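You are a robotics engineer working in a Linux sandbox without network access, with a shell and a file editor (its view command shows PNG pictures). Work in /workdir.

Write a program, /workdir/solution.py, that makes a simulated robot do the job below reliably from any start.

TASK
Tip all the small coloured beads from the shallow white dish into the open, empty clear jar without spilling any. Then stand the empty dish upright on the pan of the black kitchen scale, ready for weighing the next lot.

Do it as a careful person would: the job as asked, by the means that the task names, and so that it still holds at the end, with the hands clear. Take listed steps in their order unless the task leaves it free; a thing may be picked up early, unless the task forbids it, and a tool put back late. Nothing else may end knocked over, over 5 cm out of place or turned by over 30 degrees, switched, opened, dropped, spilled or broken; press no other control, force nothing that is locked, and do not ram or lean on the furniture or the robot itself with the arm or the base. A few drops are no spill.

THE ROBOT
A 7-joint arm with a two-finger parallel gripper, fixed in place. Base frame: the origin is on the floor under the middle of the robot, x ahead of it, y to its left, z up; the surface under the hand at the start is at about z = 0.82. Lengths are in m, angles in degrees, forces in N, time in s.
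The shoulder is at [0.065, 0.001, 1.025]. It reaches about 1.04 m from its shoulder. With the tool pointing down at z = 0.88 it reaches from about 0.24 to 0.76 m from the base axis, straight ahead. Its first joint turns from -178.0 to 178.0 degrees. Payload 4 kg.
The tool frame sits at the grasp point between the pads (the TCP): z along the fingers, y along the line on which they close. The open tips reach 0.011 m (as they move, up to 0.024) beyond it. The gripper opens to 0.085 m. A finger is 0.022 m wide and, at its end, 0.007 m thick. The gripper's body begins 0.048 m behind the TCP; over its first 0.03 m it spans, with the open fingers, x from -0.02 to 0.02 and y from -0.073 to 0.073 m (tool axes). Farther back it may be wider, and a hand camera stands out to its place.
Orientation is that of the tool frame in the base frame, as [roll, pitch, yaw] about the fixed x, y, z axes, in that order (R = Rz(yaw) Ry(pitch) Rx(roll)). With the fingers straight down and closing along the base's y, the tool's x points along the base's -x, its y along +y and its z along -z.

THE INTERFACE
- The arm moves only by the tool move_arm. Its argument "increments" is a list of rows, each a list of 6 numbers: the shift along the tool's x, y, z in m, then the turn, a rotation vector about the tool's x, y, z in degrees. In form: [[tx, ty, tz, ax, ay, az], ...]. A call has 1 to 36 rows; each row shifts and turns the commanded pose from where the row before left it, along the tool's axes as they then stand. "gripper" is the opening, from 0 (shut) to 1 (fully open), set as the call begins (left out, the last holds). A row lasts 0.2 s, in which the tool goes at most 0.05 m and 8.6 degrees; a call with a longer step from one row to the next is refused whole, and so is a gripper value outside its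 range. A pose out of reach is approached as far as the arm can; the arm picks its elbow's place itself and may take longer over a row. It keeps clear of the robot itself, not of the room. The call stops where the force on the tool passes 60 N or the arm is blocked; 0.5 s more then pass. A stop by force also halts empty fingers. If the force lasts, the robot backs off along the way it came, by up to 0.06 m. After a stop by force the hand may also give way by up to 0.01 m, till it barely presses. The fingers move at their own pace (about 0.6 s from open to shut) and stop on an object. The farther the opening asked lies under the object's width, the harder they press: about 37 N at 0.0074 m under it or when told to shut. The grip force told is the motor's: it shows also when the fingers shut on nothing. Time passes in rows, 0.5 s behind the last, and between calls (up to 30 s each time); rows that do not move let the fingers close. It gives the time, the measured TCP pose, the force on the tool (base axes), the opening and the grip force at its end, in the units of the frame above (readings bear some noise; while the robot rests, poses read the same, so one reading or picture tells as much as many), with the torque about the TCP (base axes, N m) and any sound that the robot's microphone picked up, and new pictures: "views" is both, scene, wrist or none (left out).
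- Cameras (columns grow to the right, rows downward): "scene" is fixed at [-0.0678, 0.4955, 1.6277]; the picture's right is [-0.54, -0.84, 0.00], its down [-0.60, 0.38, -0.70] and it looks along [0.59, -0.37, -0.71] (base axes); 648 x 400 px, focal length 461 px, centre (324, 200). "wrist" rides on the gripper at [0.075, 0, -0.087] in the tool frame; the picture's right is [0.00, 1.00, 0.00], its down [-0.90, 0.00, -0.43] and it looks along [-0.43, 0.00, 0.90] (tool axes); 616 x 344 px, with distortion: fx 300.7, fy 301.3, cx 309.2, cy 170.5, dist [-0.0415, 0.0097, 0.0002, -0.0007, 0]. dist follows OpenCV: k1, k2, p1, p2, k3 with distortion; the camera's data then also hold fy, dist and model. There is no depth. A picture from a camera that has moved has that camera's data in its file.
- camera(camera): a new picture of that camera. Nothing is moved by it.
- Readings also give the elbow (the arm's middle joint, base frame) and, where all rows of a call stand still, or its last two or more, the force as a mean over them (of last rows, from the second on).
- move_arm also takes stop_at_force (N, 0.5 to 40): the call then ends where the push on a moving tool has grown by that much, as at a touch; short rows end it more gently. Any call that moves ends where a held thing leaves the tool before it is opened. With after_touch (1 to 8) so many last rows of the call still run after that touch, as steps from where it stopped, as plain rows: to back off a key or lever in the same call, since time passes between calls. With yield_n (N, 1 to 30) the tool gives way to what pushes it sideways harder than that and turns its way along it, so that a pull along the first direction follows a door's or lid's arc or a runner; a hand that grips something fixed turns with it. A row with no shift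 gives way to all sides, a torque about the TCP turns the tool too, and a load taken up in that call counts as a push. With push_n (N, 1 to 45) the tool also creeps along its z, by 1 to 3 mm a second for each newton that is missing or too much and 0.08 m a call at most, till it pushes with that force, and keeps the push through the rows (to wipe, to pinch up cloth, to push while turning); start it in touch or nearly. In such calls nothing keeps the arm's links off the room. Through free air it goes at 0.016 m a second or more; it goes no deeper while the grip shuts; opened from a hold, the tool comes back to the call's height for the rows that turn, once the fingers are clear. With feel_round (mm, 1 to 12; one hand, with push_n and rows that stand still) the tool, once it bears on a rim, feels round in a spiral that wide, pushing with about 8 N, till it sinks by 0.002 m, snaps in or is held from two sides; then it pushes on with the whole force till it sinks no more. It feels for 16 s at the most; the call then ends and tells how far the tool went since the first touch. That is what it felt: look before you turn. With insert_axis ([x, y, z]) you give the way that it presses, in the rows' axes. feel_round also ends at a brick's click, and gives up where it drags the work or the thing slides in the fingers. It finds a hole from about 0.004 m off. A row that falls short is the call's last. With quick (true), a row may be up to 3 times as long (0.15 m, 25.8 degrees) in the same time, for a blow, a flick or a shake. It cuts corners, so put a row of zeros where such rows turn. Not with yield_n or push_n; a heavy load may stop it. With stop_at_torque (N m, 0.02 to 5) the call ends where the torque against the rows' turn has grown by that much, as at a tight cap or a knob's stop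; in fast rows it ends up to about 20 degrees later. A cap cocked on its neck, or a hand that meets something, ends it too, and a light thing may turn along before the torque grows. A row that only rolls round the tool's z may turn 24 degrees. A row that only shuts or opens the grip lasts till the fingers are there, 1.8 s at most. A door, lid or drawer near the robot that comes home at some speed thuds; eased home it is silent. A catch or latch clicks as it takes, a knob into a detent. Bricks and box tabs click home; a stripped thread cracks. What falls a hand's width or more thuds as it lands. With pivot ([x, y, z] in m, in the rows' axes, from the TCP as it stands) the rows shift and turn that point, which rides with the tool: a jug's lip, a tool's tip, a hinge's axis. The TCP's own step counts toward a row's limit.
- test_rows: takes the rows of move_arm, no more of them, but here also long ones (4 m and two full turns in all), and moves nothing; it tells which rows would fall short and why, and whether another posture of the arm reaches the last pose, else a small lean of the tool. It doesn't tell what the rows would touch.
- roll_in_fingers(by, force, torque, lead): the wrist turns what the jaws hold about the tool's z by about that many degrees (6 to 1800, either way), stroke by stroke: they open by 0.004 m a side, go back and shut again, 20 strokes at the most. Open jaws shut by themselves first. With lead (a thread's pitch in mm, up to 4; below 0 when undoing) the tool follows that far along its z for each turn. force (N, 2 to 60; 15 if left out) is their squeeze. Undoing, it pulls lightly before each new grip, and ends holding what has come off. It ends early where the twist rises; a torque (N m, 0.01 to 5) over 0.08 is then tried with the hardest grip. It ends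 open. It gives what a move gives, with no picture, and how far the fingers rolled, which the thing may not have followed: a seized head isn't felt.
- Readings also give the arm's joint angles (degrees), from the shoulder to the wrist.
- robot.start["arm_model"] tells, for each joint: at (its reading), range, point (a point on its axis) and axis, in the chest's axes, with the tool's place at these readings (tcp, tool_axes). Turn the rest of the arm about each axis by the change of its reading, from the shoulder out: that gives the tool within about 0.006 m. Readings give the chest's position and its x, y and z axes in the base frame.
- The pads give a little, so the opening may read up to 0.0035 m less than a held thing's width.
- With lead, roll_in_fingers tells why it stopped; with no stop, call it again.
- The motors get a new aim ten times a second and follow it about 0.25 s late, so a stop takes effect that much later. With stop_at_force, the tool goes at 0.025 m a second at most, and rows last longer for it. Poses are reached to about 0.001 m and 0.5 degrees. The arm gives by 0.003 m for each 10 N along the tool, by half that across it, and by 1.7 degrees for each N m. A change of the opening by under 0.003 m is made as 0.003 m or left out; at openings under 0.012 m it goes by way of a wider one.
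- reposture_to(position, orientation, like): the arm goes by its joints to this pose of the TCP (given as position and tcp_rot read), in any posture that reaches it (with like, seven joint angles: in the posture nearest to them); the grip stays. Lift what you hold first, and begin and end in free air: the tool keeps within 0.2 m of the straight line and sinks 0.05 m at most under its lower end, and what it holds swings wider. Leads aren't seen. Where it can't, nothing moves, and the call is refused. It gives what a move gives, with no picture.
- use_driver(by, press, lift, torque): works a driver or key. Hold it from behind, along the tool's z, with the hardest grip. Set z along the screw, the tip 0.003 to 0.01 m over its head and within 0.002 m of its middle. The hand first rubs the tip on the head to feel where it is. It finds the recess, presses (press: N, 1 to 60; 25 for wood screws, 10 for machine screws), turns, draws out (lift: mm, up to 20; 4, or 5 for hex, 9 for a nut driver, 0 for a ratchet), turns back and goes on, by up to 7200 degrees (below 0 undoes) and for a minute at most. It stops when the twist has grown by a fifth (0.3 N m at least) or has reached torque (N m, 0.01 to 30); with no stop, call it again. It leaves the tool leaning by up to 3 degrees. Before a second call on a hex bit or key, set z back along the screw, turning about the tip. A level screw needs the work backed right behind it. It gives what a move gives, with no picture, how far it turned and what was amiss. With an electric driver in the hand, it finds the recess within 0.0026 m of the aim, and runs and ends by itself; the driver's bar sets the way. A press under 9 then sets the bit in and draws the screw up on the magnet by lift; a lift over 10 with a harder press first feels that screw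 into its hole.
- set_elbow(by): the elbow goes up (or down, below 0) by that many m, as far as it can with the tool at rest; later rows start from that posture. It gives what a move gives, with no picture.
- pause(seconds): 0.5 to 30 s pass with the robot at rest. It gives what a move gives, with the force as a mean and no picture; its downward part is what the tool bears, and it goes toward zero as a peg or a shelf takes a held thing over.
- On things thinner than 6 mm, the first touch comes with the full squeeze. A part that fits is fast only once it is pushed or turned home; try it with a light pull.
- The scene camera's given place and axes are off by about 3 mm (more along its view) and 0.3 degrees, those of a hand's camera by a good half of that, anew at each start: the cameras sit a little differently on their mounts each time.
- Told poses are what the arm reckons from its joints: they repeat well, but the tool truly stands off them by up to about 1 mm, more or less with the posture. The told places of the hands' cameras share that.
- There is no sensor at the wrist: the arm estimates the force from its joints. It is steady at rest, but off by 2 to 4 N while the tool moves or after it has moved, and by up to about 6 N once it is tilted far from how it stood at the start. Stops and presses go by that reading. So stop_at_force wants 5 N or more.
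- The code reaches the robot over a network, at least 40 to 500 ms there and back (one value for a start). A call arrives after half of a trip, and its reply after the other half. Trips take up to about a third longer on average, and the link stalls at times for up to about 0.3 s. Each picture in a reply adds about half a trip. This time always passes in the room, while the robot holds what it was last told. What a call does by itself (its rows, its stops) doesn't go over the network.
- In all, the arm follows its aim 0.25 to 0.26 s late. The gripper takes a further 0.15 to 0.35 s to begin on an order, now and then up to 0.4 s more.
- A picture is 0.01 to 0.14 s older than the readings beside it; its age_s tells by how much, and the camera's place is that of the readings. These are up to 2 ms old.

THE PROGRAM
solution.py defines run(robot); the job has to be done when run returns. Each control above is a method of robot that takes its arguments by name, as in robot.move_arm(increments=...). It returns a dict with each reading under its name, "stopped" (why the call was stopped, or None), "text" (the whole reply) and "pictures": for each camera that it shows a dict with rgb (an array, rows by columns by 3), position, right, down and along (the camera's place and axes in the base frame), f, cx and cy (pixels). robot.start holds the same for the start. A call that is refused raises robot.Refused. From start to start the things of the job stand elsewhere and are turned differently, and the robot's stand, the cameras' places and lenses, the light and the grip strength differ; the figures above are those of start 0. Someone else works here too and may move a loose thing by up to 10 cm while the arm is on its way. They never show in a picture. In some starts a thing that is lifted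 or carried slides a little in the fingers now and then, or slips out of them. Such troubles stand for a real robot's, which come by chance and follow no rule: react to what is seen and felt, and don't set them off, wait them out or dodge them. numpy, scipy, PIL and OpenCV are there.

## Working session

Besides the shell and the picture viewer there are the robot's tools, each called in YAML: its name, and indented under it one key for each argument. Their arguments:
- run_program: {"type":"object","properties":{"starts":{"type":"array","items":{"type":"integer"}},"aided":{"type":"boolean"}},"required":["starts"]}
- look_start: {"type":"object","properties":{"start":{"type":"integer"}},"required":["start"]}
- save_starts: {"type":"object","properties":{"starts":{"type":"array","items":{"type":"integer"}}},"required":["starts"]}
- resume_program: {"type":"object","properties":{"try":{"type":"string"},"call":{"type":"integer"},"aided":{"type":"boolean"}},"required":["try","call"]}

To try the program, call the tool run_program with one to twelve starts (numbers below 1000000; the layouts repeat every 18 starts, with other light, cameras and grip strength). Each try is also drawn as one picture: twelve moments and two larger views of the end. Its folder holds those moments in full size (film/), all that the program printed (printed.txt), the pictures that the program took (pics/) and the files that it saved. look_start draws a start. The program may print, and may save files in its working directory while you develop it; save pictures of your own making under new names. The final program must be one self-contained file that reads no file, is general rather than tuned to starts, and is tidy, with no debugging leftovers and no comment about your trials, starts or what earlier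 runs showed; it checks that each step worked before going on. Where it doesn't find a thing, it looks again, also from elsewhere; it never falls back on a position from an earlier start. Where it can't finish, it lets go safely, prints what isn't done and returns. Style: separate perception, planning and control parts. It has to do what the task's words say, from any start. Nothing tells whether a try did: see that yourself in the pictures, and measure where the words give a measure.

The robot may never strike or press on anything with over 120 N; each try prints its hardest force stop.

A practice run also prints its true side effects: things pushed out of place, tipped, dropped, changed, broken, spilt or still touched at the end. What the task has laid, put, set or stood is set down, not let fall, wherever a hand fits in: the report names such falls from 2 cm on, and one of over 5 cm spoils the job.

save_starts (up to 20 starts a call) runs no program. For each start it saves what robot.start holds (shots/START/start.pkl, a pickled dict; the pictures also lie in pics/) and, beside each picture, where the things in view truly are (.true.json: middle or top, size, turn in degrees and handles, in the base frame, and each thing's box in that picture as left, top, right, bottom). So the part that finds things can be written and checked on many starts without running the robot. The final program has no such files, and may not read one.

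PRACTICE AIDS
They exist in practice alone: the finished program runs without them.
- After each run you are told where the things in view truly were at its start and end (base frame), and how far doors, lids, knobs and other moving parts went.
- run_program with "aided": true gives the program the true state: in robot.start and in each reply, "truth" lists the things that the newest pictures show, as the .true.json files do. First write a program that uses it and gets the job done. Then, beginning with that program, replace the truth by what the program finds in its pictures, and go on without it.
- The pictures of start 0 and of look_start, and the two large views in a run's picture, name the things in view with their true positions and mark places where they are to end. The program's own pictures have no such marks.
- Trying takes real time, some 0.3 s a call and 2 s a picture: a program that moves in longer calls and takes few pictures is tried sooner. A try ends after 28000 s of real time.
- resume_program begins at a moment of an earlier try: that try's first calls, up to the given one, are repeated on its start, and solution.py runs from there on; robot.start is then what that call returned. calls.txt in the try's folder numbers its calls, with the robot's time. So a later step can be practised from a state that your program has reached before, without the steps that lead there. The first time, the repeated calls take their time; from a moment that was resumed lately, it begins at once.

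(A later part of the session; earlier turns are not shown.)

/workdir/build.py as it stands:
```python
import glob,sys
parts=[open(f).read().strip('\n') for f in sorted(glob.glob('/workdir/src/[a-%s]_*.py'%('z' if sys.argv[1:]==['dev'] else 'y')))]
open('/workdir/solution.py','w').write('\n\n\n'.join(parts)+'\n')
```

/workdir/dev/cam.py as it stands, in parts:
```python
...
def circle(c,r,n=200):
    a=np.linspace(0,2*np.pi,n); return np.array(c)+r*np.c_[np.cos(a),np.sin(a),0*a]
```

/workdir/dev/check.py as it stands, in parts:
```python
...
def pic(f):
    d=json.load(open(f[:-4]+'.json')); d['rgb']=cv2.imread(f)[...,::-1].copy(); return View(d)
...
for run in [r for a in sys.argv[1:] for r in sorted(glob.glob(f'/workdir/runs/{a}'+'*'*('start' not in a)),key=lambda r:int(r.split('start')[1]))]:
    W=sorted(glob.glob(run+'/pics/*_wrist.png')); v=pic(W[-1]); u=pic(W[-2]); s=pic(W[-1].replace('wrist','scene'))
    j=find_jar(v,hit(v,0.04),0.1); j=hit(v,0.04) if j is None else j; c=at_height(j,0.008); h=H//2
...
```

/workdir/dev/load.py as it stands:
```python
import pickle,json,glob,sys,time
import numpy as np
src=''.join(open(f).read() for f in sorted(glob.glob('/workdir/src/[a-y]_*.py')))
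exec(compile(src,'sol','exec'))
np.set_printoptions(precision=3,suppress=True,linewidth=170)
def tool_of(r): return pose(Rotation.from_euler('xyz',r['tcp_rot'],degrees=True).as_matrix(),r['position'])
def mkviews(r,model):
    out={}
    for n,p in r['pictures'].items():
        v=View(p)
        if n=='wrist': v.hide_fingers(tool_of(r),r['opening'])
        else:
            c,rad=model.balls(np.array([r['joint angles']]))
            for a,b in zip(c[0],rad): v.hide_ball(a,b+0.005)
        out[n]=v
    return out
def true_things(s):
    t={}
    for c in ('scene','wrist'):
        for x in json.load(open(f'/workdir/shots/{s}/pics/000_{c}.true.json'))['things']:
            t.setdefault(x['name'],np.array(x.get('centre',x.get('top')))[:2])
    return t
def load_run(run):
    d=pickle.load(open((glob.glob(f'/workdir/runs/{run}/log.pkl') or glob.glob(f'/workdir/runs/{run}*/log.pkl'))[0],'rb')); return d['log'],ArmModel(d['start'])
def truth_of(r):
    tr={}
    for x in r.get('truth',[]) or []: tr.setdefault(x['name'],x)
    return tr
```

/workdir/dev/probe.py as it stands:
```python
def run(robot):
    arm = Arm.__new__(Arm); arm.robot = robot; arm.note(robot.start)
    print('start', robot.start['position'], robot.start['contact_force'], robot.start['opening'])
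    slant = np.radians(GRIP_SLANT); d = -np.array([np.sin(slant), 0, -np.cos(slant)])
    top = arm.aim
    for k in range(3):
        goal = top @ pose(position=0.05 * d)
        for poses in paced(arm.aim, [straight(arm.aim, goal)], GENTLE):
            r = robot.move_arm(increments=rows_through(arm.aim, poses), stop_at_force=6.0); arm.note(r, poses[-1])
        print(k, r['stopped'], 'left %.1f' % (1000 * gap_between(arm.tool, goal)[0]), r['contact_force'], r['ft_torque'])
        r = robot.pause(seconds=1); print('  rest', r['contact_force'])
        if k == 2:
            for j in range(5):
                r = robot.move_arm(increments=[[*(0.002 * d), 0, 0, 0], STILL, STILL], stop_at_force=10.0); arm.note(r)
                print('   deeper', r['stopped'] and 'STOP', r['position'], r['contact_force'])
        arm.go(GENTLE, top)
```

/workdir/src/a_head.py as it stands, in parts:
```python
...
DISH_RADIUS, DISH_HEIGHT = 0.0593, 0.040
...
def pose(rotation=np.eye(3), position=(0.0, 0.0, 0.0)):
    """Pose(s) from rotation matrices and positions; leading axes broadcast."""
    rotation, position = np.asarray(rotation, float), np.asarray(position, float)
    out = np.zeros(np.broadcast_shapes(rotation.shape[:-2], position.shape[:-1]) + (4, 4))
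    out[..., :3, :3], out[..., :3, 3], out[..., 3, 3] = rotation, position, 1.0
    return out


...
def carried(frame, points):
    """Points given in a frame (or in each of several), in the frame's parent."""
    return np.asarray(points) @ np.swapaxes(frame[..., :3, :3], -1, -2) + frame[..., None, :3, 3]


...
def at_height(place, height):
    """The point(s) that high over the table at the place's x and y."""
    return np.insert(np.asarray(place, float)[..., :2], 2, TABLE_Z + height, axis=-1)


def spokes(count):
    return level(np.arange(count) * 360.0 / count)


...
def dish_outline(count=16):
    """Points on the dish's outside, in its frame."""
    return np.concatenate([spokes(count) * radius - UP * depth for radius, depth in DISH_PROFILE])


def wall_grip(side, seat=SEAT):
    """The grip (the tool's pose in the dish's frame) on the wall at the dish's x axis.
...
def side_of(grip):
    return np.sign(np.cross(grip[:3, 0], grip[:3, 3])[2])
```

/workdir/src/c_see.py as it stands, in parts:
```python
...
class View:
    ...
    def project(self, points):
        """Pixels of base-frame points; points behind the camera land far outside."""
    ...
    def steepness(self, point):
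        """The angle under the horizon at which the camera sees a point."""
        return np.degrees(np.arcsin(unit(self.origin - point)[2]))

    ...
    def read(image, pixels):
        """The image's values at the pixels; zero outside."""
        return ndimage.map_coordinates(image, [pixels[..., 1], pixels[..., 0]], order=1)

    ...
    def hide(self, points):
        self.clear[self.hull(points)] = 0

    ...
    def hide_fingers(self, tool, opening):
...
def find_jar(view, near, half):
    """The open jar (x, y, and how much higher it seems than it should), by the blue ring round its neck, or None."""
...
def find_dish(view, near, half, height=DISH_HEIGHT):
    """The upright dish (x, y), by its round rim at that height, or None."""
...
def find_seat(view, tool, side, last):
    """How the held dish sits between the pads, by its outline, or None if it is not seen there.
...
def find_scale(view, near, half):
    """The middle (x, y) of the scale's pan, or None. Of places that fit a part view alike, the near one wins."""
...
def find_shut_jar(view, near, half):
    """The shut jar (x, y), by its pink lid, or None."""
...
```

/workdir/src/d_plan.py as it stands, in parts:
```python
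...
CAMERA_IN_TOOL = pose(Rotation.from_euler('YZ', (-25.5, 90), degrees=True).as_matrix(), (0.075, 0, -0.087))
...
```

View /workdir/m.png

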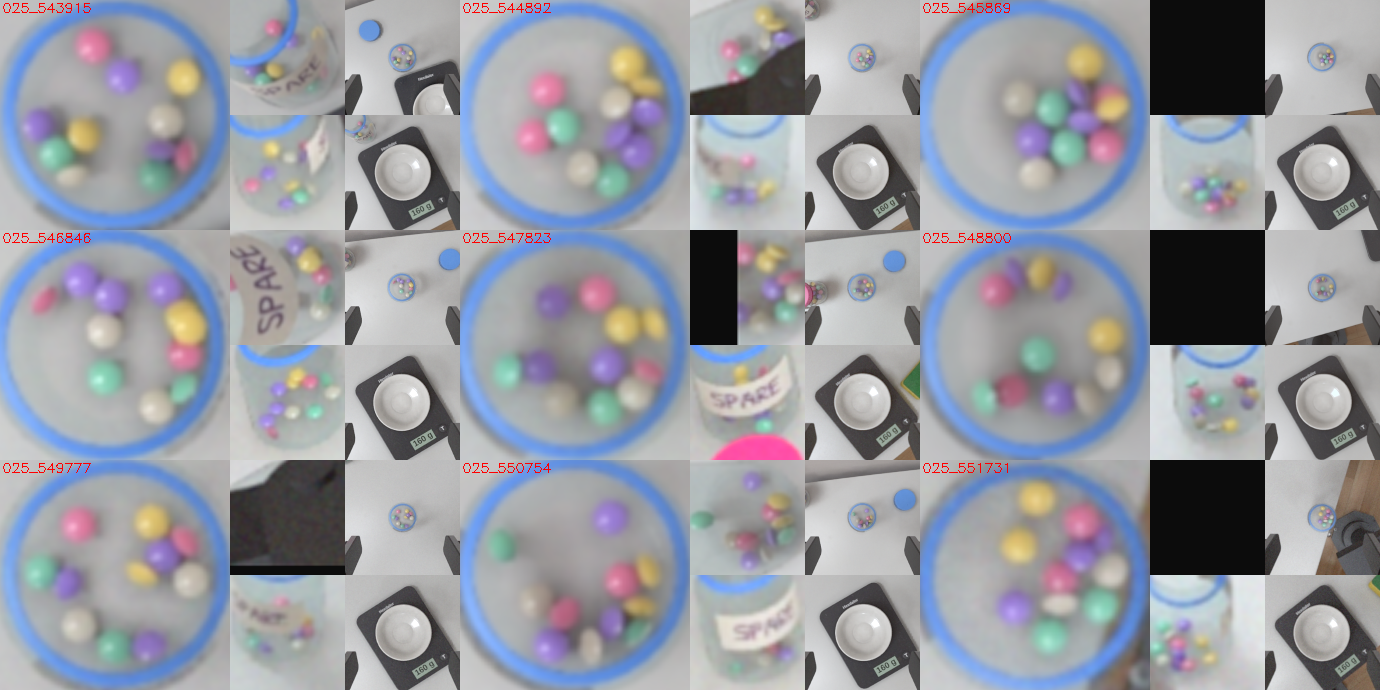

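run_program:
  starts: [540007,540984,541961,542938,552708,553685,554662,555639,556616]

```text
start 540007: the program ran to its end; ended at 155 s after 62 calls; force stops 0; side effects: none; picture: runs/026_start540007/film.png
truly, at the start (base frame, m): sorting dish middle [0.251, 0.436, 0.841], turned -92.0 degrees; bead jar middle [0.435, 0.34, 0.869], turned 81.0 degrees; kitchen scale pan top [0.597, 0.107, 0.838], turned -45.0 degrees; jar lid middle [0.415, 0.533, 0.914], turned -45.0 degrees; bead jar middle [0.415, 0.533, 0.869], turned -45.0 degrees
truly, at the end (base frame, m): sorting dish middle [0.597, 0.109, 0.859], turned 59.0 degrees; bead jar middle [0.435, 0.34, 0.869], turned 81.0 degrees; kitchen scale pan top [0.597, 0.107, 0.838], turned -45.0 degrees; jar lid middle [0.415, 0.533, 0.914], turned -45.0 degrees; bead jar middle [0.415, 0.533, 0.869], turned -45.0 degrees; jar lid middle [0.622, 0.41, 0.827], turned -45.0 degrees; kitchen scale middle [0.585, 0.094, 0.829], turned -45.0 degrees; top craft chest drawer middle [0.496, 0.214, 0.696], slid to 0.0 (shut 0.0, open 0.373); kitchen scale tare button middle [0.563, -0.005, 0.839], slid to -0.0 (shut 0.0, open 0.002)
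truly, parts that move: top craft chest drawer slides from 0 (shut) to 373 (open) mm: 0 at the start, 0 to 0 on the way, 0 at the end; second craft chest drawer slides from 0 (shut) to 373 (open) mm: 0 at the start, 0 to 0 on the way, 0 at the end; kitchen scale tare button slides from 0 (shut) to 2 (open) mm: -0 at the start, -0 to -0 on the way, -0 at the end; spray bottle trigger turns from 0 (shut) to 20 (open) degrees: -0 at the start, -0 to -0 on the way, -0 at the end
Done: emptying the dish into the jar.
Done: standing the dish on the pan.
Done: making sure that no bead lies beside the jar.

start 540984: the program ran to its end; ended at 257 s after 112 calls; force stops 0; side effects: none; picture: runs/026_start540984/film.png
truly, at the start (base frame, m): sorting dish middle [0.199, 0.412, 0.841], turned -106.0 degrees; bead jar middle [0.31, 0.253, 0.869], turned -91.0 degrees; kitchen scale pan top [0.521, 0.097, 0.838], turned -45.0 degrees; jar lid middle [0.338, 0.523, 0.914], turned -45.0 degrees; bead jar middle [0.338, 0.523, 0.869], turned -45.0 degrees; kitchen scale middle [0.508, 0.084, 0.829], turned -45.0 degrees; jar lid middle [0.622, 0.41, 0.827], turned -45.0 degrees
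truly, at the end (base frame, m): sorting dish middle [0.522, 0.095, 0.859], turned 5.0 degrees; bead jar middle [0.31, 0.253, 0.869], turned -91.0 degrees; kitchen scale pan top [0.521, 0.097, 0.838], turned -45.0 degrees; jar lid middle [0.338, 0.523, 0.914], turned -45.0 degrees; kitchen scale middle [0.508, 0.084, 0.829], turned -45.0 degrees; bead jar middle [0.338, 0.523, 0.869], turned -45.0 degrees; kitchen scale tare button middle [0.486, -0.015, 0.839], slid to -0.0 (shut 0.0, open 0.002); top craft chest drawer middle [0.496, 0.214, 0.696], slid to 0.0 (shut 0.0, open 0.373); jar lid middle [0.622, 0.41, 0.827], turned -45.0 degrees
truly, parts that move: top craft chest drawer slides from 0 (shut) to 373 (open) mm: 0 at the start, 0 to 0 on the way, 0 at the end; spray bottle trigger turns from 0 (shut) to 20 (open) degrees: -0 at the start, -0 to -0 on the way, -0 at the end; second craft chest drawer slides from 0 (shut) to 373 (open) mm: 0 at the start, 0 to 0 on the way, 0 at the end; kitchen scale tare button slides from 0 (shut) to 2 (open) mm: -0 at the start, -0 to -0 on the way, -0 at the end
Trouble: the scale does not stay where it was seen.
Done: emptying the dish into the jar.
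Done: standing the dish on the pan.
Done: making sure that no bead lies beside the jar.

start 541961: the program ran to its end; ended at 228 s after 101 calls; force stops 0; side effects: none; picture: runs/026_start541961/film.png
truly, at the start (base frame, m): sorting dish middle [0.37, 0.409, 0.841], turned -46.0 degrees; bead jar middle [0.542, 0.338, 0.869], turned -38.0 degrees; kitchen scale pan top [0.607, 0.113, 0.838], turned -45.0 degrees; kitchen scale tare button middle [0.573, 0.0, 0.839], slid to -0.0 (shut 0.0, open 0.002); kitchen scale middle [0.595, 0.1, 0.829], turned -45.0 degrees
truly, at the end (base frame, m): sorting dish middle [0.607, 0.107, 0.859], turned 29.0 degrees; bead jar middle [0.542, 0.338, 0.869], turned -38.0 degrees; kitchen scale pan top [0.607, 0.113, 0.838], turned -45.0 degrees; jar lid middle [0.425, 0.538, 0.914], turned -45.0 degrees; jar lid middle [0.693, 0.41, 0.827], turned -45.0 degrees; bead jar middle [0.425, 0.538, 0.869], turned -45.0 degrees; kitchen scale middle [0.595, 0.1, 0.829], turned -45.0 degrees; kitchen scale tare button middle [0.573, 0.0, 0.839], slid to -0.0 (shut 0.0, open 0.002)
truly, parts that move: kitchen scale tare button slides from 0 (shut) to 2 (open) mm: -0 at the start, -0 to -0 on the way, -0 at the end; top craft chest drawer slides from 0 (shut) to 373 (open) mm: 0 at the start, 0 to 0 on the way, 0 at the end
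Done: emptying the dish into the jar.
Done: standing the dish on the pan.
Done: making sure that no bead lies beside the jar.

start 542938: the program ran to its end; ended at 165 s after 61 calls; force stops 0; side effects: none; picture: runs/026_start542938/film.png
truly, at the start (base frame, m): sorting dish middle [0.264, 0.431, 0.841], turned -76.0 degrees; bead jar middle [0.602, 0.514, 0.869], turned -57.0 degrees; kitchen scale pan top [0.649, 0.225, 0.838], turned -45.0 degrees
truly, at the end (base frame, m): sorting dish middle [0.647, 0.227, 0.859], turned -150.0 degrees; bead jar middle [0.602, 0.514, 0.869], turned -57.0 degrees; kitchen scale pan top [0.649, 0.225, 0.838], turned -45.0 degrees; jar lid middle [0.657, 0.446, 0.827], turned -45.0 degrees; jar lid middle [0.466, 0.651, 0.914], turned -45.0 degrees; bead jar middle [0.466, 0.651, 0.869], turned -45.0 degrees; kitchen scale middle [0.636, 0.212, 0.829], turned -45.0 degrees; top craft chest drawer middle [0.531, 0.249, 0.696], slid to 0.0 (shut 0.0, open 0.373); kitchen scale tare button middle [0.614, 0.113, 0.839], slid to -0.0 (shut 0.0, open 0.002); spray bottle trigger middle [0.872, 0.175, 1.045], turned to -0.0 degrees (shut 0.0, open 20.0)
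truly, parts that move: top craft chest drawer slides from 0 (shut) to 373 (open) mm: 0 at the start, 0 to 0 on the way, 0 at the end; kitchen scale tare button slides from 0 (shut) to 2 (open) mm: -0 at the start, -0 to -0 on the way, -0 at the end; second craft chest drawer slides from 0 (shut) to 373 (open) mm: 0 at the start, 0 to 0 on the way, 0 at the end; spray bottle trigger turns from 0 (shut) to 20 (open) degrees: -0 at the start, -0 to -0 on the way, -0 at the end
Done: emptying the dish into the jar.
Done: standing the dish on the pan.
Done: making sure that no bead lies beside the jar.

start 552708: the program ran to its end; ended at 162 s after 61 calls; force stops 0; side effects: none; picture: runs/026_start552708/film.png
truly, at the start (base frame, m): sorting dish middle [0.371, 0.343, 0.841], turned 115.0 degrees; bead jar middle [0.555, 0.284, 0.869], turned -128.0 degrees; kitchen scale pan top [0.637, 0.071, 0.838], turned -45.0 degrees; jar lid middle [0.455, 0.497, 0.914], turned -45.0 degrees; bead jar middle [0.455, 0.497, 0.869], turned -45.0 degrees; jar lid middle [0.658, 0.304, 0.827], turned -45.0 degrees; kitchen scale middle [0.624, 0.059, 0.829], turned -45.0 degrees
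truly, at the end (base frame, m): sorting dish middle [0.637, 0.072, 0.859], turned -159.0 degrees; bead jar middle [0.555, 0.284, 0.869], turned -128.0 degrees; kitchen scale pan top [0.637, 0.071, 0.838], turned -45.0 degrees; jar lid middle [0.658, 0.304, 0.827], turned -45.0 degrees; jar lid middle [0.455, 0.497, 0.914], turned -45.0 degrees; bead jar middle [0.455, 0.497, 0.869], turned -45.0 degrees; kitchen scale middle [0.624, 0.059, 0.829], turned -45.0 degrees; kitchen scale tare button middle [0.602, -0.041, 0.839], slid to -0.0 (shut 0.0, open 0.002); spray bottle trigger middle [0.872, 0.033, 1.045], turned to -0.0 degrees (shut 0.0, open 20.0)
truly, parts that move: kitchen scale tare button slides from 0 (shut) to 2 (open) mm: -0 at the start, -0 to -0 on the way, -0 at the end; spray bottle trigger turns from 0 (shut) to 20 (open) degrees: -0 at the start, -0 to -0 on the way, -0 at the end
Done: emptying the dish into the jar.
Done: standing the dish on the pan.
Done: making sure that no bead lies beside the jar.

start 553685: the program ran to its end; ended at 160 s after 63 calls; force stops 0; side effects: none; picture: runs/026_start553685/film.png
truly, at the start (base frame, m): sorting dish middle [0.278, 0.359, 0.841], turned 112.0 degrees; bead jar middle [0.423, 0.224, 0.869], turned -130.0 degrees; kitchen scale pan top [0.643, 0.219, 0.838], turned -45.0 degrees
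truly, at the end (base frame, m): sorting dish middle [0.64, 0.221, 0.859], turned -176.0 degrees; bead jar middle [0.423, 0.224, 0.869], turned -130.0 degrees; kitchen scale pan top [0.643, 0.219, 0.838], turned -45.0 degrees; kitchen scale tare button middle [0.609, 0.107, 0.839], slid to -0.0 (shut 0.0, open 0.002); kitchen scale middle [0.631, 0.207, 0.829], turned -45.0 degrees; top craft chest drawer middle [0.496, 0.214, 0.696], slid to 0.0 (shut 0.0, open 0.373); jar lid middle [0.622, 0.41, 0.827], turned -45.0 degrees; sponge middle [0.686, -0.049, 0.836]; spray bottle trigger middle [0.837, 0.139, 1.045], turned to -0.0 degrees (shut 0.0, open 20.0)
truly, parts that move: kitchen scale tare button slides from 0 (shut) to 2 (open) mm: -0 at the start, -0 to -0 on the way, -0 at the end; top craft chest drawer slides from 0 (shut) to 373 (open) mm: 0 at the start, 0 to 0 on the way, 0 at the end; spray bottle trigger turns from 0 (shut) to 20 (open) degrees: -0 at the start, -0 to -0 on the way, -0 at the end; second craft chest drawer slides from 0 (shut) to 373 (open) mm: 0 at the start, 0 to 0 on the way, 0 at the end
Done: emptying the dish into the jar.
Done: standing the dish on the pan.
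Done: making sure that no bead lies beside the jar.

start 554662: the program ran to its end; ended at 214 s after 95 calls; force stops 0; side effects: none; picture: runs/026_start554662/film.png
truly, at the start (base frame, m): sorting dish middle [0.253, 0.315, 0.841], turned -31.0 degrees; bead jar middle [0.408, 0.361, 0.869], turned -43.0 degrees; kitchen scale pan top [0.518, 0.116, 0.838], turned -45.0 degrees; kitchen scale tare button middle [0.483, 0.004, 0.839], slid to -0.0 (shut 0.0, open 0.002); kitchen scale middle [0.505, 0.103, 0.829], turned -45.0 degrees
truly, at the end (base frame, m): sorting dish middle [0.519, 0.115, 0.859], turned 5.0 degrees; bead jar middle [0.408, 0.361, 0.869], turned -43.0 degrees; kitchen scale pan top [0.518, 0.116, 0.838], turned -45.0 degrees; jar lid middle [0.335, 0.542, 0.914], turned -45.0 degrees; bead jar middle [0.335, 0.542, 0.869], turned -45.0 degrees; jar lid middle [0.622, 0.34, 0.827], turned -45.0 degrees; kitchen scale middle [0.505, 0.103, 0.829], turned -45.0 degrees; kitchen scale tare button middle [0.483, 0.004, 0.839], slid to -0.0 (shut 0.0, open 0.002); top craft chest drawer middle [0.496, 0.143, 0.696], slid to 0.0 (shut 0.0, open 0.373)
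truly, parts that move: kitchen scale tare button slides from 0 (shut) to 2 (open) mm: -0 at the start, -0 to -0 on the way, -0 at the end; top craft chest drawer slides from 0 (shut) to 373 (open) mm: 0 at the start, 0 to 0 on the way, 0 at the end; spray bottle trigger turns from 0 (shut) to 20 (open) degrees: -0 at the start, -0 to -0 on the way, -0 at the end; second craft chest drawer slides from 0 (shut) to 373 (open) mm: 0 at the start, 0 to 0 on the way, 0 at the end
Trouble: things are not where they were.
Done: emptying the dish into the jar.
Done: standing the dish on the pan.
Done: making sure that no bead lies beside the jar.

start 555639: the program ran to its end; ended at 170 s after 62 calls; force stops 0; side effects: none; picture: runs/026_start555639/film.png
truly, at the start (base frame, m): sorting dish middle [0.269, 0.43, 0.841], turned -105.0 degrees; bead jar middle [0.485, 0.197, 0.869], turned -127.0 degrees; kitchen scale pan top [0.584, 0.049, 0.838], turned -45.0 degrees; jar lid middle [0.402, 0.475, 0.914], turned -45.0 degrees; bead jar middle [0.402, 0.475, 0.869], turned -45.0 degrees
truly, at the end (base frame, m): sorting dish middle [0.587, 0.051, 0.859], turned 14.0 degrees; bead jar middle [0.485, 0.197, 0.869], turned -127.0 degrees; kitchen scale pan top [0.584, 0.049, 0.838], turned -45.0 degrees; kitchen scale middle [0.571, 0.037, 0.829], turned -45.0 degrees; jar lid middle [0.622, 0.339, 0.827], turned -45.0 degrees; jar lid middle [0.402, 0.475, 0.914], turned -45.0 degrees; kitchen scale tare button middle [0.549, -0.063, 0.839], slid to -0.0 (shut 0.0, open 0.002); top craft chest drawer middle [0.496, 0.143, 0.696], slid to 0.0 (shut 0.0, open 0.373); bead jar middle [0.402, 0.475, 0.869], turned -45.0 degrees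; spray bottle trigger middle [0.837, 0.068, 1.045], turned to -0.0 degrees (shut 0.0, open 20.0); sponge middle [0.686, -0.12, 0.836]; spray bottle middle [0.863, 0.042, 0.955], turned -45.0 degrees
truly, parts that move: top craft chest drawer slides from 0 (shut) to 373 (open) mm: 0 at the start, 0 to 0 on the way, 0 at the end; kitchen scale tare button slides from 0 (shut) to 2 (open) mm: -0 at the start, -0 to -0 on the way, -0 at the end; spray bottle trigger turns from 0 (shut) to 20 (open) degrees: -0 at the start, -0 to -0 on the way, -0 at the end; second craft chest drawer slides from 0 (shut) to 373 (open) mm: 0 at the start, 0 to 0 on the way, 0 at the end
Done: emptying the dish into the jar.
Done: standing the dish on the pan.
Done: making sure that no bead lies beside the jar.

start 556616: the program ran to its end; ended at 198 s after 81 calls; force stops 0; side effects: none; picture: runs/026_start556616/film.png
truly, at the start (base frame, m): sorting dish middle [0.286, 0.371, 0.841], turned -36.0 degrees; bead jar middle [0.433, 0.4, 0.869], turned -19.0 degrees; kitchen scale pan top [0.554, 0.059, 0.838], turned -45.0 degrees; jar lid middle [0.372, 0.485, 0.914], turned -45.0 degrees; bead jar middle [0.372, 0.485, 0.869], turned -45.0 degrees
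truly, at the end (base frame, m): sorting dish middle [0.55, 0.058, 0.859], turned 11.0 degrees; bead jar middle [0.433, 0.4, 0.869], turned -19.0 degrees; kitchen scale pan top [0.554, 0.059, 0.838], turned -45.0 degrees; jar lid middle [0.372, 0.485, 0.914], turned -45.0 degrees; bead jar middle [0.372, 0.485, 0.869], turned -45.0 degrees; jar lid middle [0.658, 0.375, 0.827], turned -45.0 degrees; top craft chest drawer middle [0.532, 0.178, 0.696], slid to 0.0 (shut 0.0, open 0.373); kitchen scale middle [0.542, 0.047, 0.829], turned -45.0 degrees
truly, parts that move: top craft chest drawer slides from 0 (shut) to 373 (open) mm: 0 at the start, 0 to 0 on the way, 0 at the end; second craft chest drawer slides from 0 (shut) to 373 (open) mm: 0 at the start, 0 to 0 on the way, 0 at the end; spray bottle trigger turns from 0 (shut) to 20 (open) degrees: -0 at the start, -0 to -0 on the way, -0 at the end; kitchen scale tare button slides from 0 (shut) to 2 (open) mm: -0 at the start, -0 to -0 on the way, -0 at the end
Done: emptying the dish into the jar.
Done: standing the dish on the pan.
Done: making sure that no bead lies beside the jar.
```

```bash
cd /workdir && python dev/check.py 026 2>&1 | grep -v Warn
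```

```text
026_start540007 24 pictures | ALL DONE 
026_start540984 38 pictures | Trouble: the scale does not stay where it was seen. ALL DONE 
026_start541961 34 pictures | ALL DONE 
026_start542938 24 pictures | ALL DONE 
026_start552708 24 pictures | ALL DONE 
026_start553685 24 pictures | ALL DONE 
026_start554662 33 pictures | Trouble: things are not where they were. ALL DONE 
026_start555639 24 pictures | ALL DONE 
026_start556616 29 pictures | ALL DONE 
```

View /workdir/m.png

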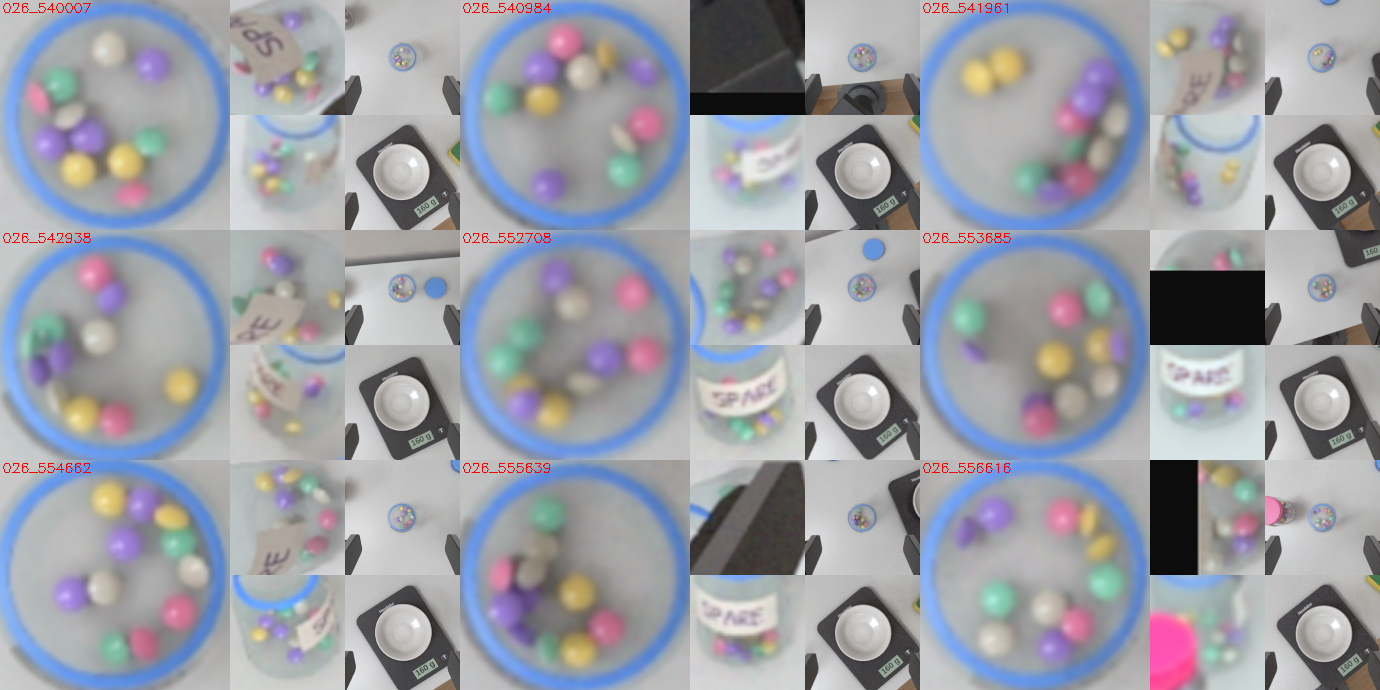

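```bash
cd /workdir && python build.py dev && echo ok
```

```text
ok
```

run_program:
  starts: [540984,554662]
  aided: true

```text
start 540984: the program ran to its end; ended at 161 s after 63 calls; force stops 0; side effects: none; picture: runs/027_start540984/film.png
truly, at the start (base frame, m): sorting dish middle [0.199, 0.412, 0.841], turned -106.0 degrees; bead jar middle [0.31, 0.253, 0.869], turned -91.0 degrees; kitchen scale pan top [0.521, 0.097, 0.838], turned -45.0 degrees; jar lid middle [0.338, 0.523, 0.914], turned -45.0 degrees; bead jar middle [0.338, 0.523, 0.869], turned -45.0 degrees; kitchen scale middle [0.508, 0.084, 0.829], turned -45.0 degrees; jar lid middle [0.622, 0.41, 0.827], turned -45.0 degrees
truly, at the end (base frame, m): sorting dish middle [0.523, 0.097, 0.859], turned -176.0 degrees; bead jar middle [0.31, 0.253, 0.869], turned -91.0 degrees; kitchen scale pan top [0.521, 0.097, 0.838], turned -45.0 degrees; jar lid middle [0.338, 0.523, 0.914], turned -45.0 degrees; kitchen scale middle [0.508, 0.084, 0.829], turned -45.0 degrees; bead jar middle [0.338, 0.523, 0.869], turned -45.0 degrees; kitchen scale tare button middle [0.486, -0.015, 0.839], slid to -0.0 (shut 0.0, open 0.002); top craft chest drawer middle [0.496, 0.214, 0.696], slid to 0.0 (shut 0.0, open 0.373); jar lid middle [0.622, 0.41, 0.827], turned -45.0 degrees
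truly, parts that move: top craft chest drawer slides from 0 (shut) to 373 (open) mm: 0 at the start, 0 to 0 on the way, 0 at the end; spray bottle trigger turns from 0 (shut) to 20 (open) degrees: -0 at the start, -0 to -0 on the way, -0 at the end; second craft chest drawer slides from 0 (shut) to 373 (open) mm: 0 at the start, 0 to 0 on the way, 0 at the end; kitchen scale tare button slides from 0 (shut) to 2 (open) mm: -0 at the start, -0 to -0 on the way, -0 at the end
Done: emptying the dish into the jar.
Done: standing the dish on the pan.
Done: making sure that no bead lies beside the jar.

start 554662: the program ran to its end; ended at 180 s after 81 calls; force stops 0; side effects: none; picture: runs/027_start554662/film.png
truly, at the start (base frame, m): sorting dish middle [0.253, 0.315, 0.841], turned -31.0 degrees; bead jar middle [0.408, 0.361, 0.869], turned -43.0 degrees; kitchen scale pan top [0.518, 0.116, 0.838], turned -45.0 degrees; kitchen scale tare button middle [0.483, 0.004, 0.839], slid to -0.0 (shut 0.0, open 0.002); kitchen scale middle [0.505, 0.103, 0.829], turned -45.0 degrees
truly, at the end (base frame, m): sorting dish middle [0.519, 0.115, 0.859], turned 9.0 degrees; bead jar middle [0.408, 0.361, 0.869], turned -43.0 degrees; kitchen scale pan top [0.518, 0.116, 0.838], turned -45.0 degrees; jar lid middle [0.335, 0.542, 0.914], turned -45.0 degrees; bead jar middle [0.335, 0.542, 0.869], turned -45.0 degrees; jar lid middle [0.622, 0.34, 0.827], turned -45.0 degrees; kitchen scale middle [0.505, 0.103, 0.829], turned -45.0 degrees; kitchen scale tare button middle [0.483, 0.004, 0.839], slid to -0.0 (shut 0.0, open 0.002); top craft chest drawer middle [0.496, 0.143, 0.696], slid to 0.0 (shut 0.0, open 0.373)
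truly, parts that move: kitchen scale tare button slides from 0 (shut) to 2 (open) mm: -0 at the start, -0 to -0 on the way, -0 at the end; top craft chest drawer slides from 0 (shut) to 373 (open) mm: 0 at the start, 0 to 0 on the way, 0 at the end; spray bottle trigger turns from 0 (shut) to 20 (open) degrees: -0 at the start, -0 to -0 on the way, -0 at the end; second craft chest drawer slides from 0 (shut) to 373 (open) mm: 0 at the start, 0 to 0 on the way, 0 at the end
Done: emptying the dish into the jar.
Done: standing the dish on the pan.
Done: making sure that no bead lies beside the jar.
```

```bash
cd /workdir && cat > dev/pan1.py <<'E'
exec(open('/workdir/dev/check.py').read().split('rows=[]')[0])
run='/workdir/runs/026_start540984'; true=np.array([0.521,0.097]); W=sorted(glob.glob(run+'/pics/*_wrist.png'))
ims=[]
for k,f in enumerate(W):
    if k<18: continue
    v=pic(f); cam=pose(v.axes.T,v.origin); tool=cam@np.linalg.inv(CAMERA_IN_TOOL)
    print(k,f.split('/')[-1],tool[:3,3])
    if k in (19,20,21,22,23,24):
        im=cv2.imread(f); s=cv2.imread(f.replace('wrist','scene'))
        ims.append(np.vstack([cv2.resize(im,(500,279)),cv2.resize(s,(500,308))]))
cv2.imwrite('/workdir/m.png',np.vstack([np.hstack(ims[:3]),np.hstack(ims[3:6])]))
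E
python dev/pan1.py 2>&1 | grep -v Warn; sed -n 18,30p runs/027_start540984/trace.txt
```

```text
18 051_wrist.png [0.293 0.174 0.991]
19 055_wrist.png [0.268 0.274 1.04 ]
20 061_wrist.png [0.571 0.063 1.008]
21 063_wrist.png [0.571 0.063 0.91 ]
22 067_wrist.png [0.327 0.081 1.007]
23 071_wrist.png [0.567 0.061 1.008]
24 073_wrist.png [0.568 0.063 0.912]
25 077_wrist.png [0.33  0.08  1.009]
26 083_wrist.png [0.146 0.389 1.008]
27 085_wrist.png [0.147 0.389 0.894]
28 095_wrist.png [0.324 0.235 1.188]
29 098_wrist.png [0.188 0.382 1.049]
30 101_wrist.png [0.277 0.436 1.006]
31 103_wrist.png [0.276 0.437 0.906]
32 107_wrist.png [0.26  0.429 0.872]
33 109_wrist.png [0.26  0.43  1.006]
34 114_wrist.png [0.565 0.055 1.006]
35 116_wrist.png [0.563 0.056 0.91 ]
36 125_wrist.png [0.492 0.091 1.049]
37 128_wrist.png [0.287 0.235 1.029]
15 c38 t103 tip jar(-2.6,-0.3) pan(2.6,-0.2) GRIP tilt 120.3 dg(0.6,0.9) op 5.6 err(-3.1,-0.2,-0.3;1.3) seat(25,25)
16 c40 t109 tip jar(-2.6,-0.3) pan(2.6,-0.2) GRIP tilt 129.0 dg(0.5,0.2) op 5.6 err(-3.1,0.1,0.1;2.0) seat(25,25)
17 c42 t116 tip jar(-2.6,-0.3) pan(2.6,-0.2) GRIP tilt 138.0 dg(1.4,0.6) op 5.6 err(-2.7,1.9,0.3;2.0) seat(23,26)
18 c45 t128 pour jar(-2.6,-0.3) pan(2.6,-0.2) GRIP tilt 45.1 dg(0.6,2.6) op 5.6 err(-1.3,-1.4,-1.4;0.1) seat(24,23)
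  plan set the dish down  h 106  merit 2.60 n 23 [-21  37 -21  68 -18  82  58] from [  19    7  -21  103  -15   72 -162]
19 c50 t140 set_down JAR(-2.6,-0.3) PAN(2.6,-0.2) GRIP tilt 1.1 dg(1.7,1.1) op 5.0 err(0.9,0.4,0.1;-0.9) seat(23,23)
20 c52 t143 set_down jar(-2.6,-0.3) pan(2.6,-0.2) GRIP tilt 0.6 dg(0.4,0.6) op 5.0 err(0.9,0.6,0.3;-1.4) seat(23,23)
  call 54 t 147.6 go stopped in row 8: the force on the tool changed by as much as was asked; the commanded pose now lies on the row's line, as far along as the tool got [0.5679, 0.0586, 0.8819] 0.005 [0.2, 0.4, 1.8] 
21 c60 t157 look_at DISH(2.1,-0.5) jar(-2.6,-0.3) PAN(2.6,-0.2)
22 c63 t160 look_at dish(2.1,-0.5) JAR(2.1,0.1) PAN(2.6,-0.2)
```

View /workdir/m.png

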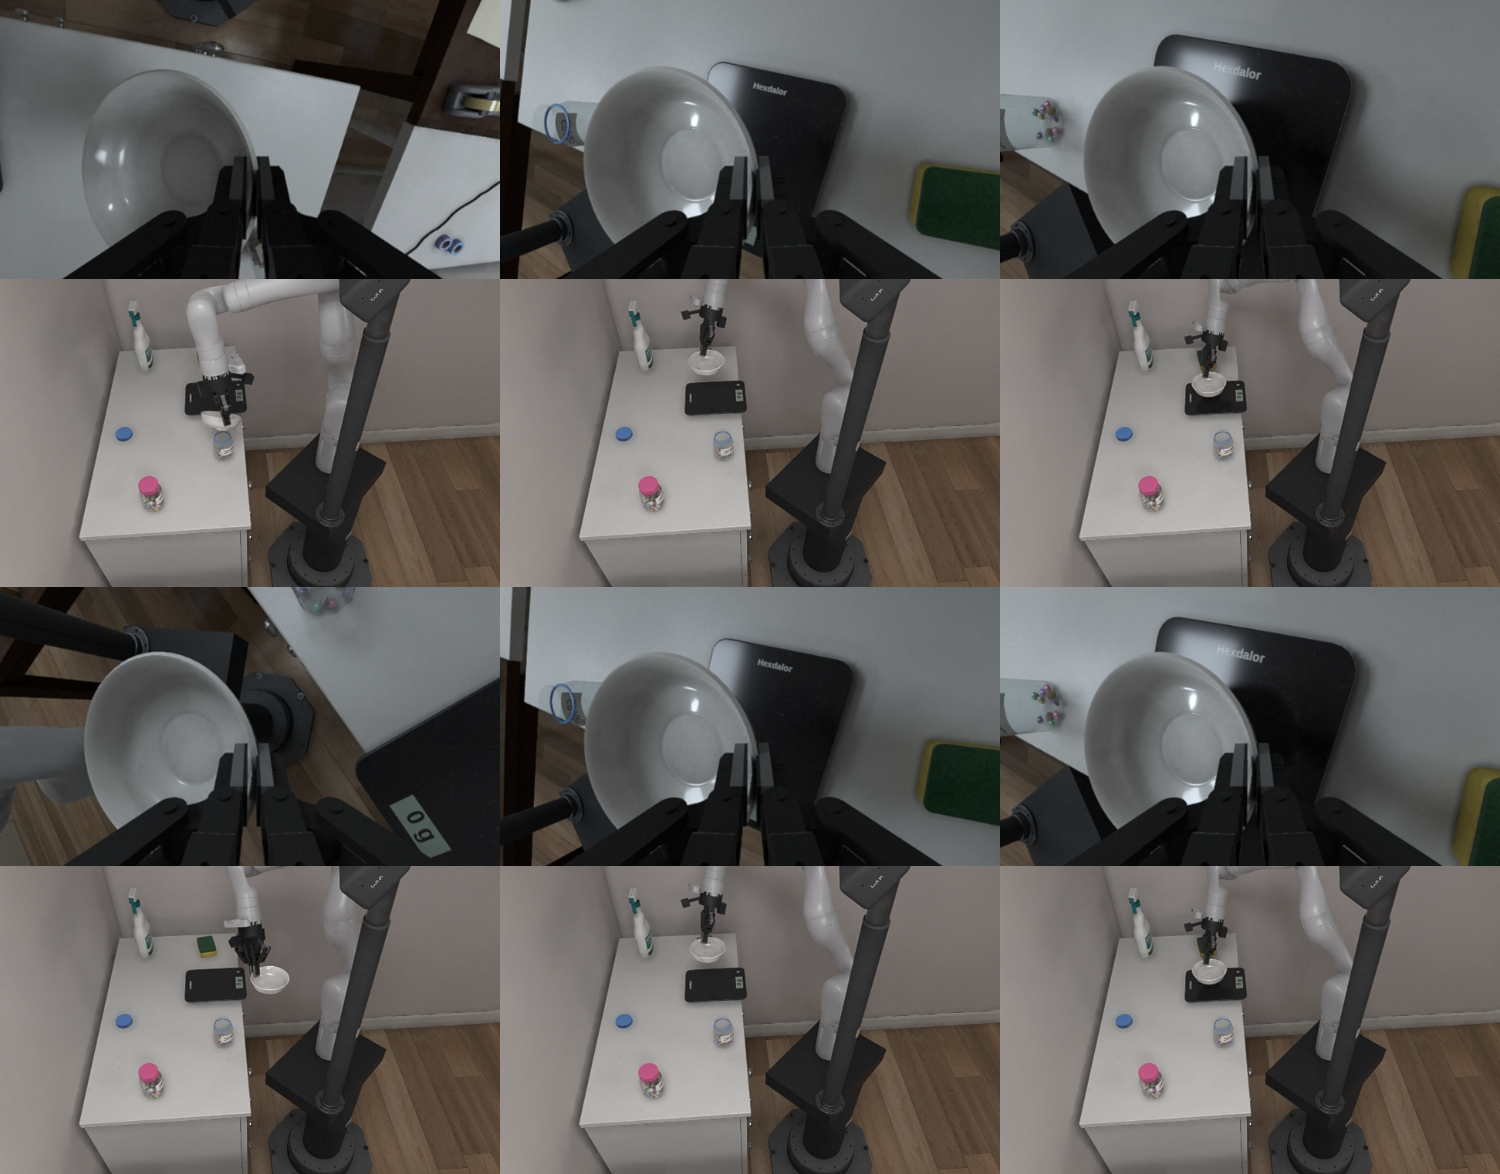

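```bash
cd /workdir && cat > dev/pan2.py <<'E'
exec(open('/workdir/dev/check.py').read().split('rows=[]')[0])
run='/workdir/runs/026_start540984'; true=np.array([0.523,0.097])
L,M=load_run('027_start540984'); g=L[20]['grip']
for n in ('061','063','067','071','073','114','116'):
    v=pic(f'{run}/pics/{n}_wrist.png'); tool=pose(v.axes.T,v.origin)@np.linalg.inv(CAMERA_IN_TOOL); v.hide_fingers(tool,0.005)
    seat=find_seat(v,tool,side_of(g),L[20]['seat']); seat=L[20]['seat'] if seat is None else seat
    v.hide(carried(tool@np.linalg.inv(wall_grip(side_of(g),seat)),1.03*dish_outline(32)))
    t=time.time(); print(n,seat[:2],find_scale(v,true,0.14),find_scale(pic(f'{run}/pics/{n}_scene.png'),true,0.14),time.time()-t)
run='/workdir/runs/026_start554662'; W=sorted(glob.glob(run+'/pics/*_wrist.png'))
print(open(run+'/calls.txt').read().replace('move_arm','m').replace('\n',';')[:900])
for f in W[1:14]:
    v=pic(f); tool=pose(v.axes.T,v.origin)@np.linalg.inv(CAMERA_IN_TOOL); v.hide_fingers(tool,0.03 if tool[2,3]<0.93 else 0.085)
    d=find_dish(v,np.array([0.253,0.315]),0.14); v.hide(carried(pose(position=at_height((0.253,0.315),0.04)),1.03*dish_outline(32)))
    j=find_jar(v,np.array([0.408,0.361]),0.14); s=find_shut_jar(v,np.array([0.335,0.542]),0.14)
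    f2=f.replace('wrist','scene'); s2=find_shut_jar(pic(f2),np.array([0.335,0.542]),0.14) if os.path.exists(f2) else None
    e=lambda p,t: None if p is None else np.round(1000*(p[:2]-t))
    print(f[-13:],tool[:3,3],'dish',e(d,(0.253,0.315)),'jar',e(j,(0.408,0.361)),'shut',e(s,(0.335,0.542)),e(s2,(0.335,0.542)),'steep %.0f'%v.steepness(at_height((0.335,0.542),0.06)))
E
python dev/pan2.py 2>&1 | grep -v "Warn\|self.axes"
```

```text
061 [ 0.024 21.23 ] [0.528 0.091] [0.518 0.092] 0.5316784381866455
063 [ 0.023 20.7  ] [0.271 0.075] [0.517 0.093] 0.5355756282806396
067 [ 0.023 18.583] [0.521 0.098] [0.518 0.094] 0.5151040554046631
071 [ 0.024 19.344] [0.528 0.091] [0.518 0.092] 0.5281703472137451
073 [ 0.023 19.281] [0.27  0.076] [0.517 0.093] 0.5400857925415039
114 [ 0.027 34.746] None [0.518 0.092] 0.5523812770843506
116 [ 0.024 35.863] [0.529 0.102] [0.517 0.093] 0.5638751983642578
1 10.1 s reposture_to;2 10.9 s m;3 13.2 s test_rows;4 15.2 s m;5 16.0 s m;6 21.9 s test_rows;7 22.4 s test_rows;8 26.0 s m;9 26.8 s m;10 29.4 s m;11 30.3 s m;12 33.3 s m;13 35.1 s m;14 37.3 s m;15 41.7 s reposture_to;16 42.5 s m;17 45.1 s test_rows;18 47.1 s m;19 47.9 s m;20 52.9 s test_rows;21 53.4 s test_rows;22 57.0 s m;23 57.8 s m;24 60.3 s m;25 61.1 s m;26 64.5 s m;27 66.1 s m;28 67.5 s m;29 68.3 s m;30 72.0 s m;31 72.8 s m;32 74.5 s m;33 76.8 s m;34 78.4 s m;35 80.8 s m;36 82.8 s m;37 82.9 s test_rows;38 85.3 s m;39 86.1 s m;40 90.7 s test_rows;41 92.5 s m;42 93.3 s m;43 95.8 s m;44 96.7 s m;45 100.1 s m;46 101.7 s m;47 103.1 s m;48 103.9 s m;49 106.4 s m;50 107.2 s m;51 108.2 s test_rows;52 112.6 s m;53 113.4 s m;54 116.0 s m;55 116.8 s m;56 121.1 s m;57 121.9 s m;58 127.9 s m;59 128.7 s m;60 134.0 s m;61 134.8 s m;62 139.4 s m;63 140.2 s m;64 144.7 s m;65 145.5 s m;66 150.2 s m;6
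003_wrist.png [0.33  0.226 1.189] dish [ 5. -3.] jar [0. 2.] shut [0. 0.] [-6.  0.] steep 53
006_wrist.png [0.238 0.288 1.049] dish [1. 1.] jar [1. 2.] shut None [-6.  0.] steep 49
011_wrist.png [0.286 0.384 1.006] dish [1. 0.] jar [1. 2.] shut None None steep 62
013_wrist.png [0.286 0.383 0.906] dish [ 5. -3.] jar None shut None None steep 47
019_wrist.png [0.33  0.225 1.188] dish [ 1. -0.] jar [0. 2.] shut [0. 0.] [-6.  0.] steep 53
022_wrist.png [0.235 0.292 1.049] dish [1. 1.] jar [1. 2.] shut None [-6.  0.] steep 49
027_wrist.png [0.286 0.384 1.006] dish [1. 0.] jar [1. 2.] shut None None steep 62
029_wrist.png [0.287 0.384 0.906] dish [ 6. -3.] jar None shut None None steep 47
034_wrist.png [0.277 0.368 0.871] dish None jar None shut None None steep 35
036_wrist.png [0.226 0.365 0.873] dish None jar None shut None None steep 28
047_wrist.png [0.224 0.32  1.049] dish [2. 1.] jar [2. 1.] shut [ 0. -3.] [-6.  0.] steep 49
051_wrist.png [0.269 0.389 1.006] dish [2. 2.] jar [0. 2.] shut None None steep 62
053_wrist.png [0.268 0.39  0.907] dish [ 5. -1.] jar None shut None [-6.  0.] steep 47
```

```bash
cd /workdir && cat > dev/pan3.py <<'E'
exec(open('/workdir/dev/check.py').read().split('rows=[]')[0])
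run='/workdir/runs/026_start554662'; ims=[]
for n in ('013','029'):
    v=pic(f'{run}/pics/{n}_wrist.png'); tool=pose(v.axes.T,v.origin)@np.linalg.inv(CAMERA_IN_TOOL); v.hide_fingers(tool,0.0305)
    for near in ((0.253,0.315),(0.254,0.316),(0.2545,0.3155),(0.2535,0.3165)):
        print(n,near,find_dish(v,np.array(near),0.14),find_dish(v,np.array(near),0.14,0.058))
    im=np.clip(v.rgb[...,::-1]*180,0,255).astype(np.uint8).copy(); im=cv2.resize(im,None,fx=2.5,fy=2.5)
    if n=='029':
      for p in v.project(at_height((0.254,0.316),0.04)+DISH_RADIUS*spokes(40)): cv2.circle(im,tuple(np.int32(p*2.5+0.75)),1,(0,0,255),-1)
    ims.append(im[230:,400:1150])
cv2.imwrite('m.png',np.hstack(ims))
E
python dev/pan3.py 2>&1 | grep -v "Warn\|self.axes"
```

```text
013 (0.253, 0.315) [0.258 0.312] [0.262 0.328]
013 (0.254, 0.316) [0.256 0.315] [0.262 0.328]
013 (0.2545, 0.3155) [0.259 0.312] [0.262 0.328]
013 (0.2535, 0.3165) [0.257 0.315] [0.262 0.328]
029 (0.253, 0.315) [0.259 0.312] [0.262 0.328]
029 (0.254, 0.316) [0.255 0.315] [0.262 0.327]
029 (0.2545, 0.3155) [0.257 0.315] [0.261 0.327]
029 (0.2535, 0.3165) [0.259 0.312] [0.261 0.327]
```

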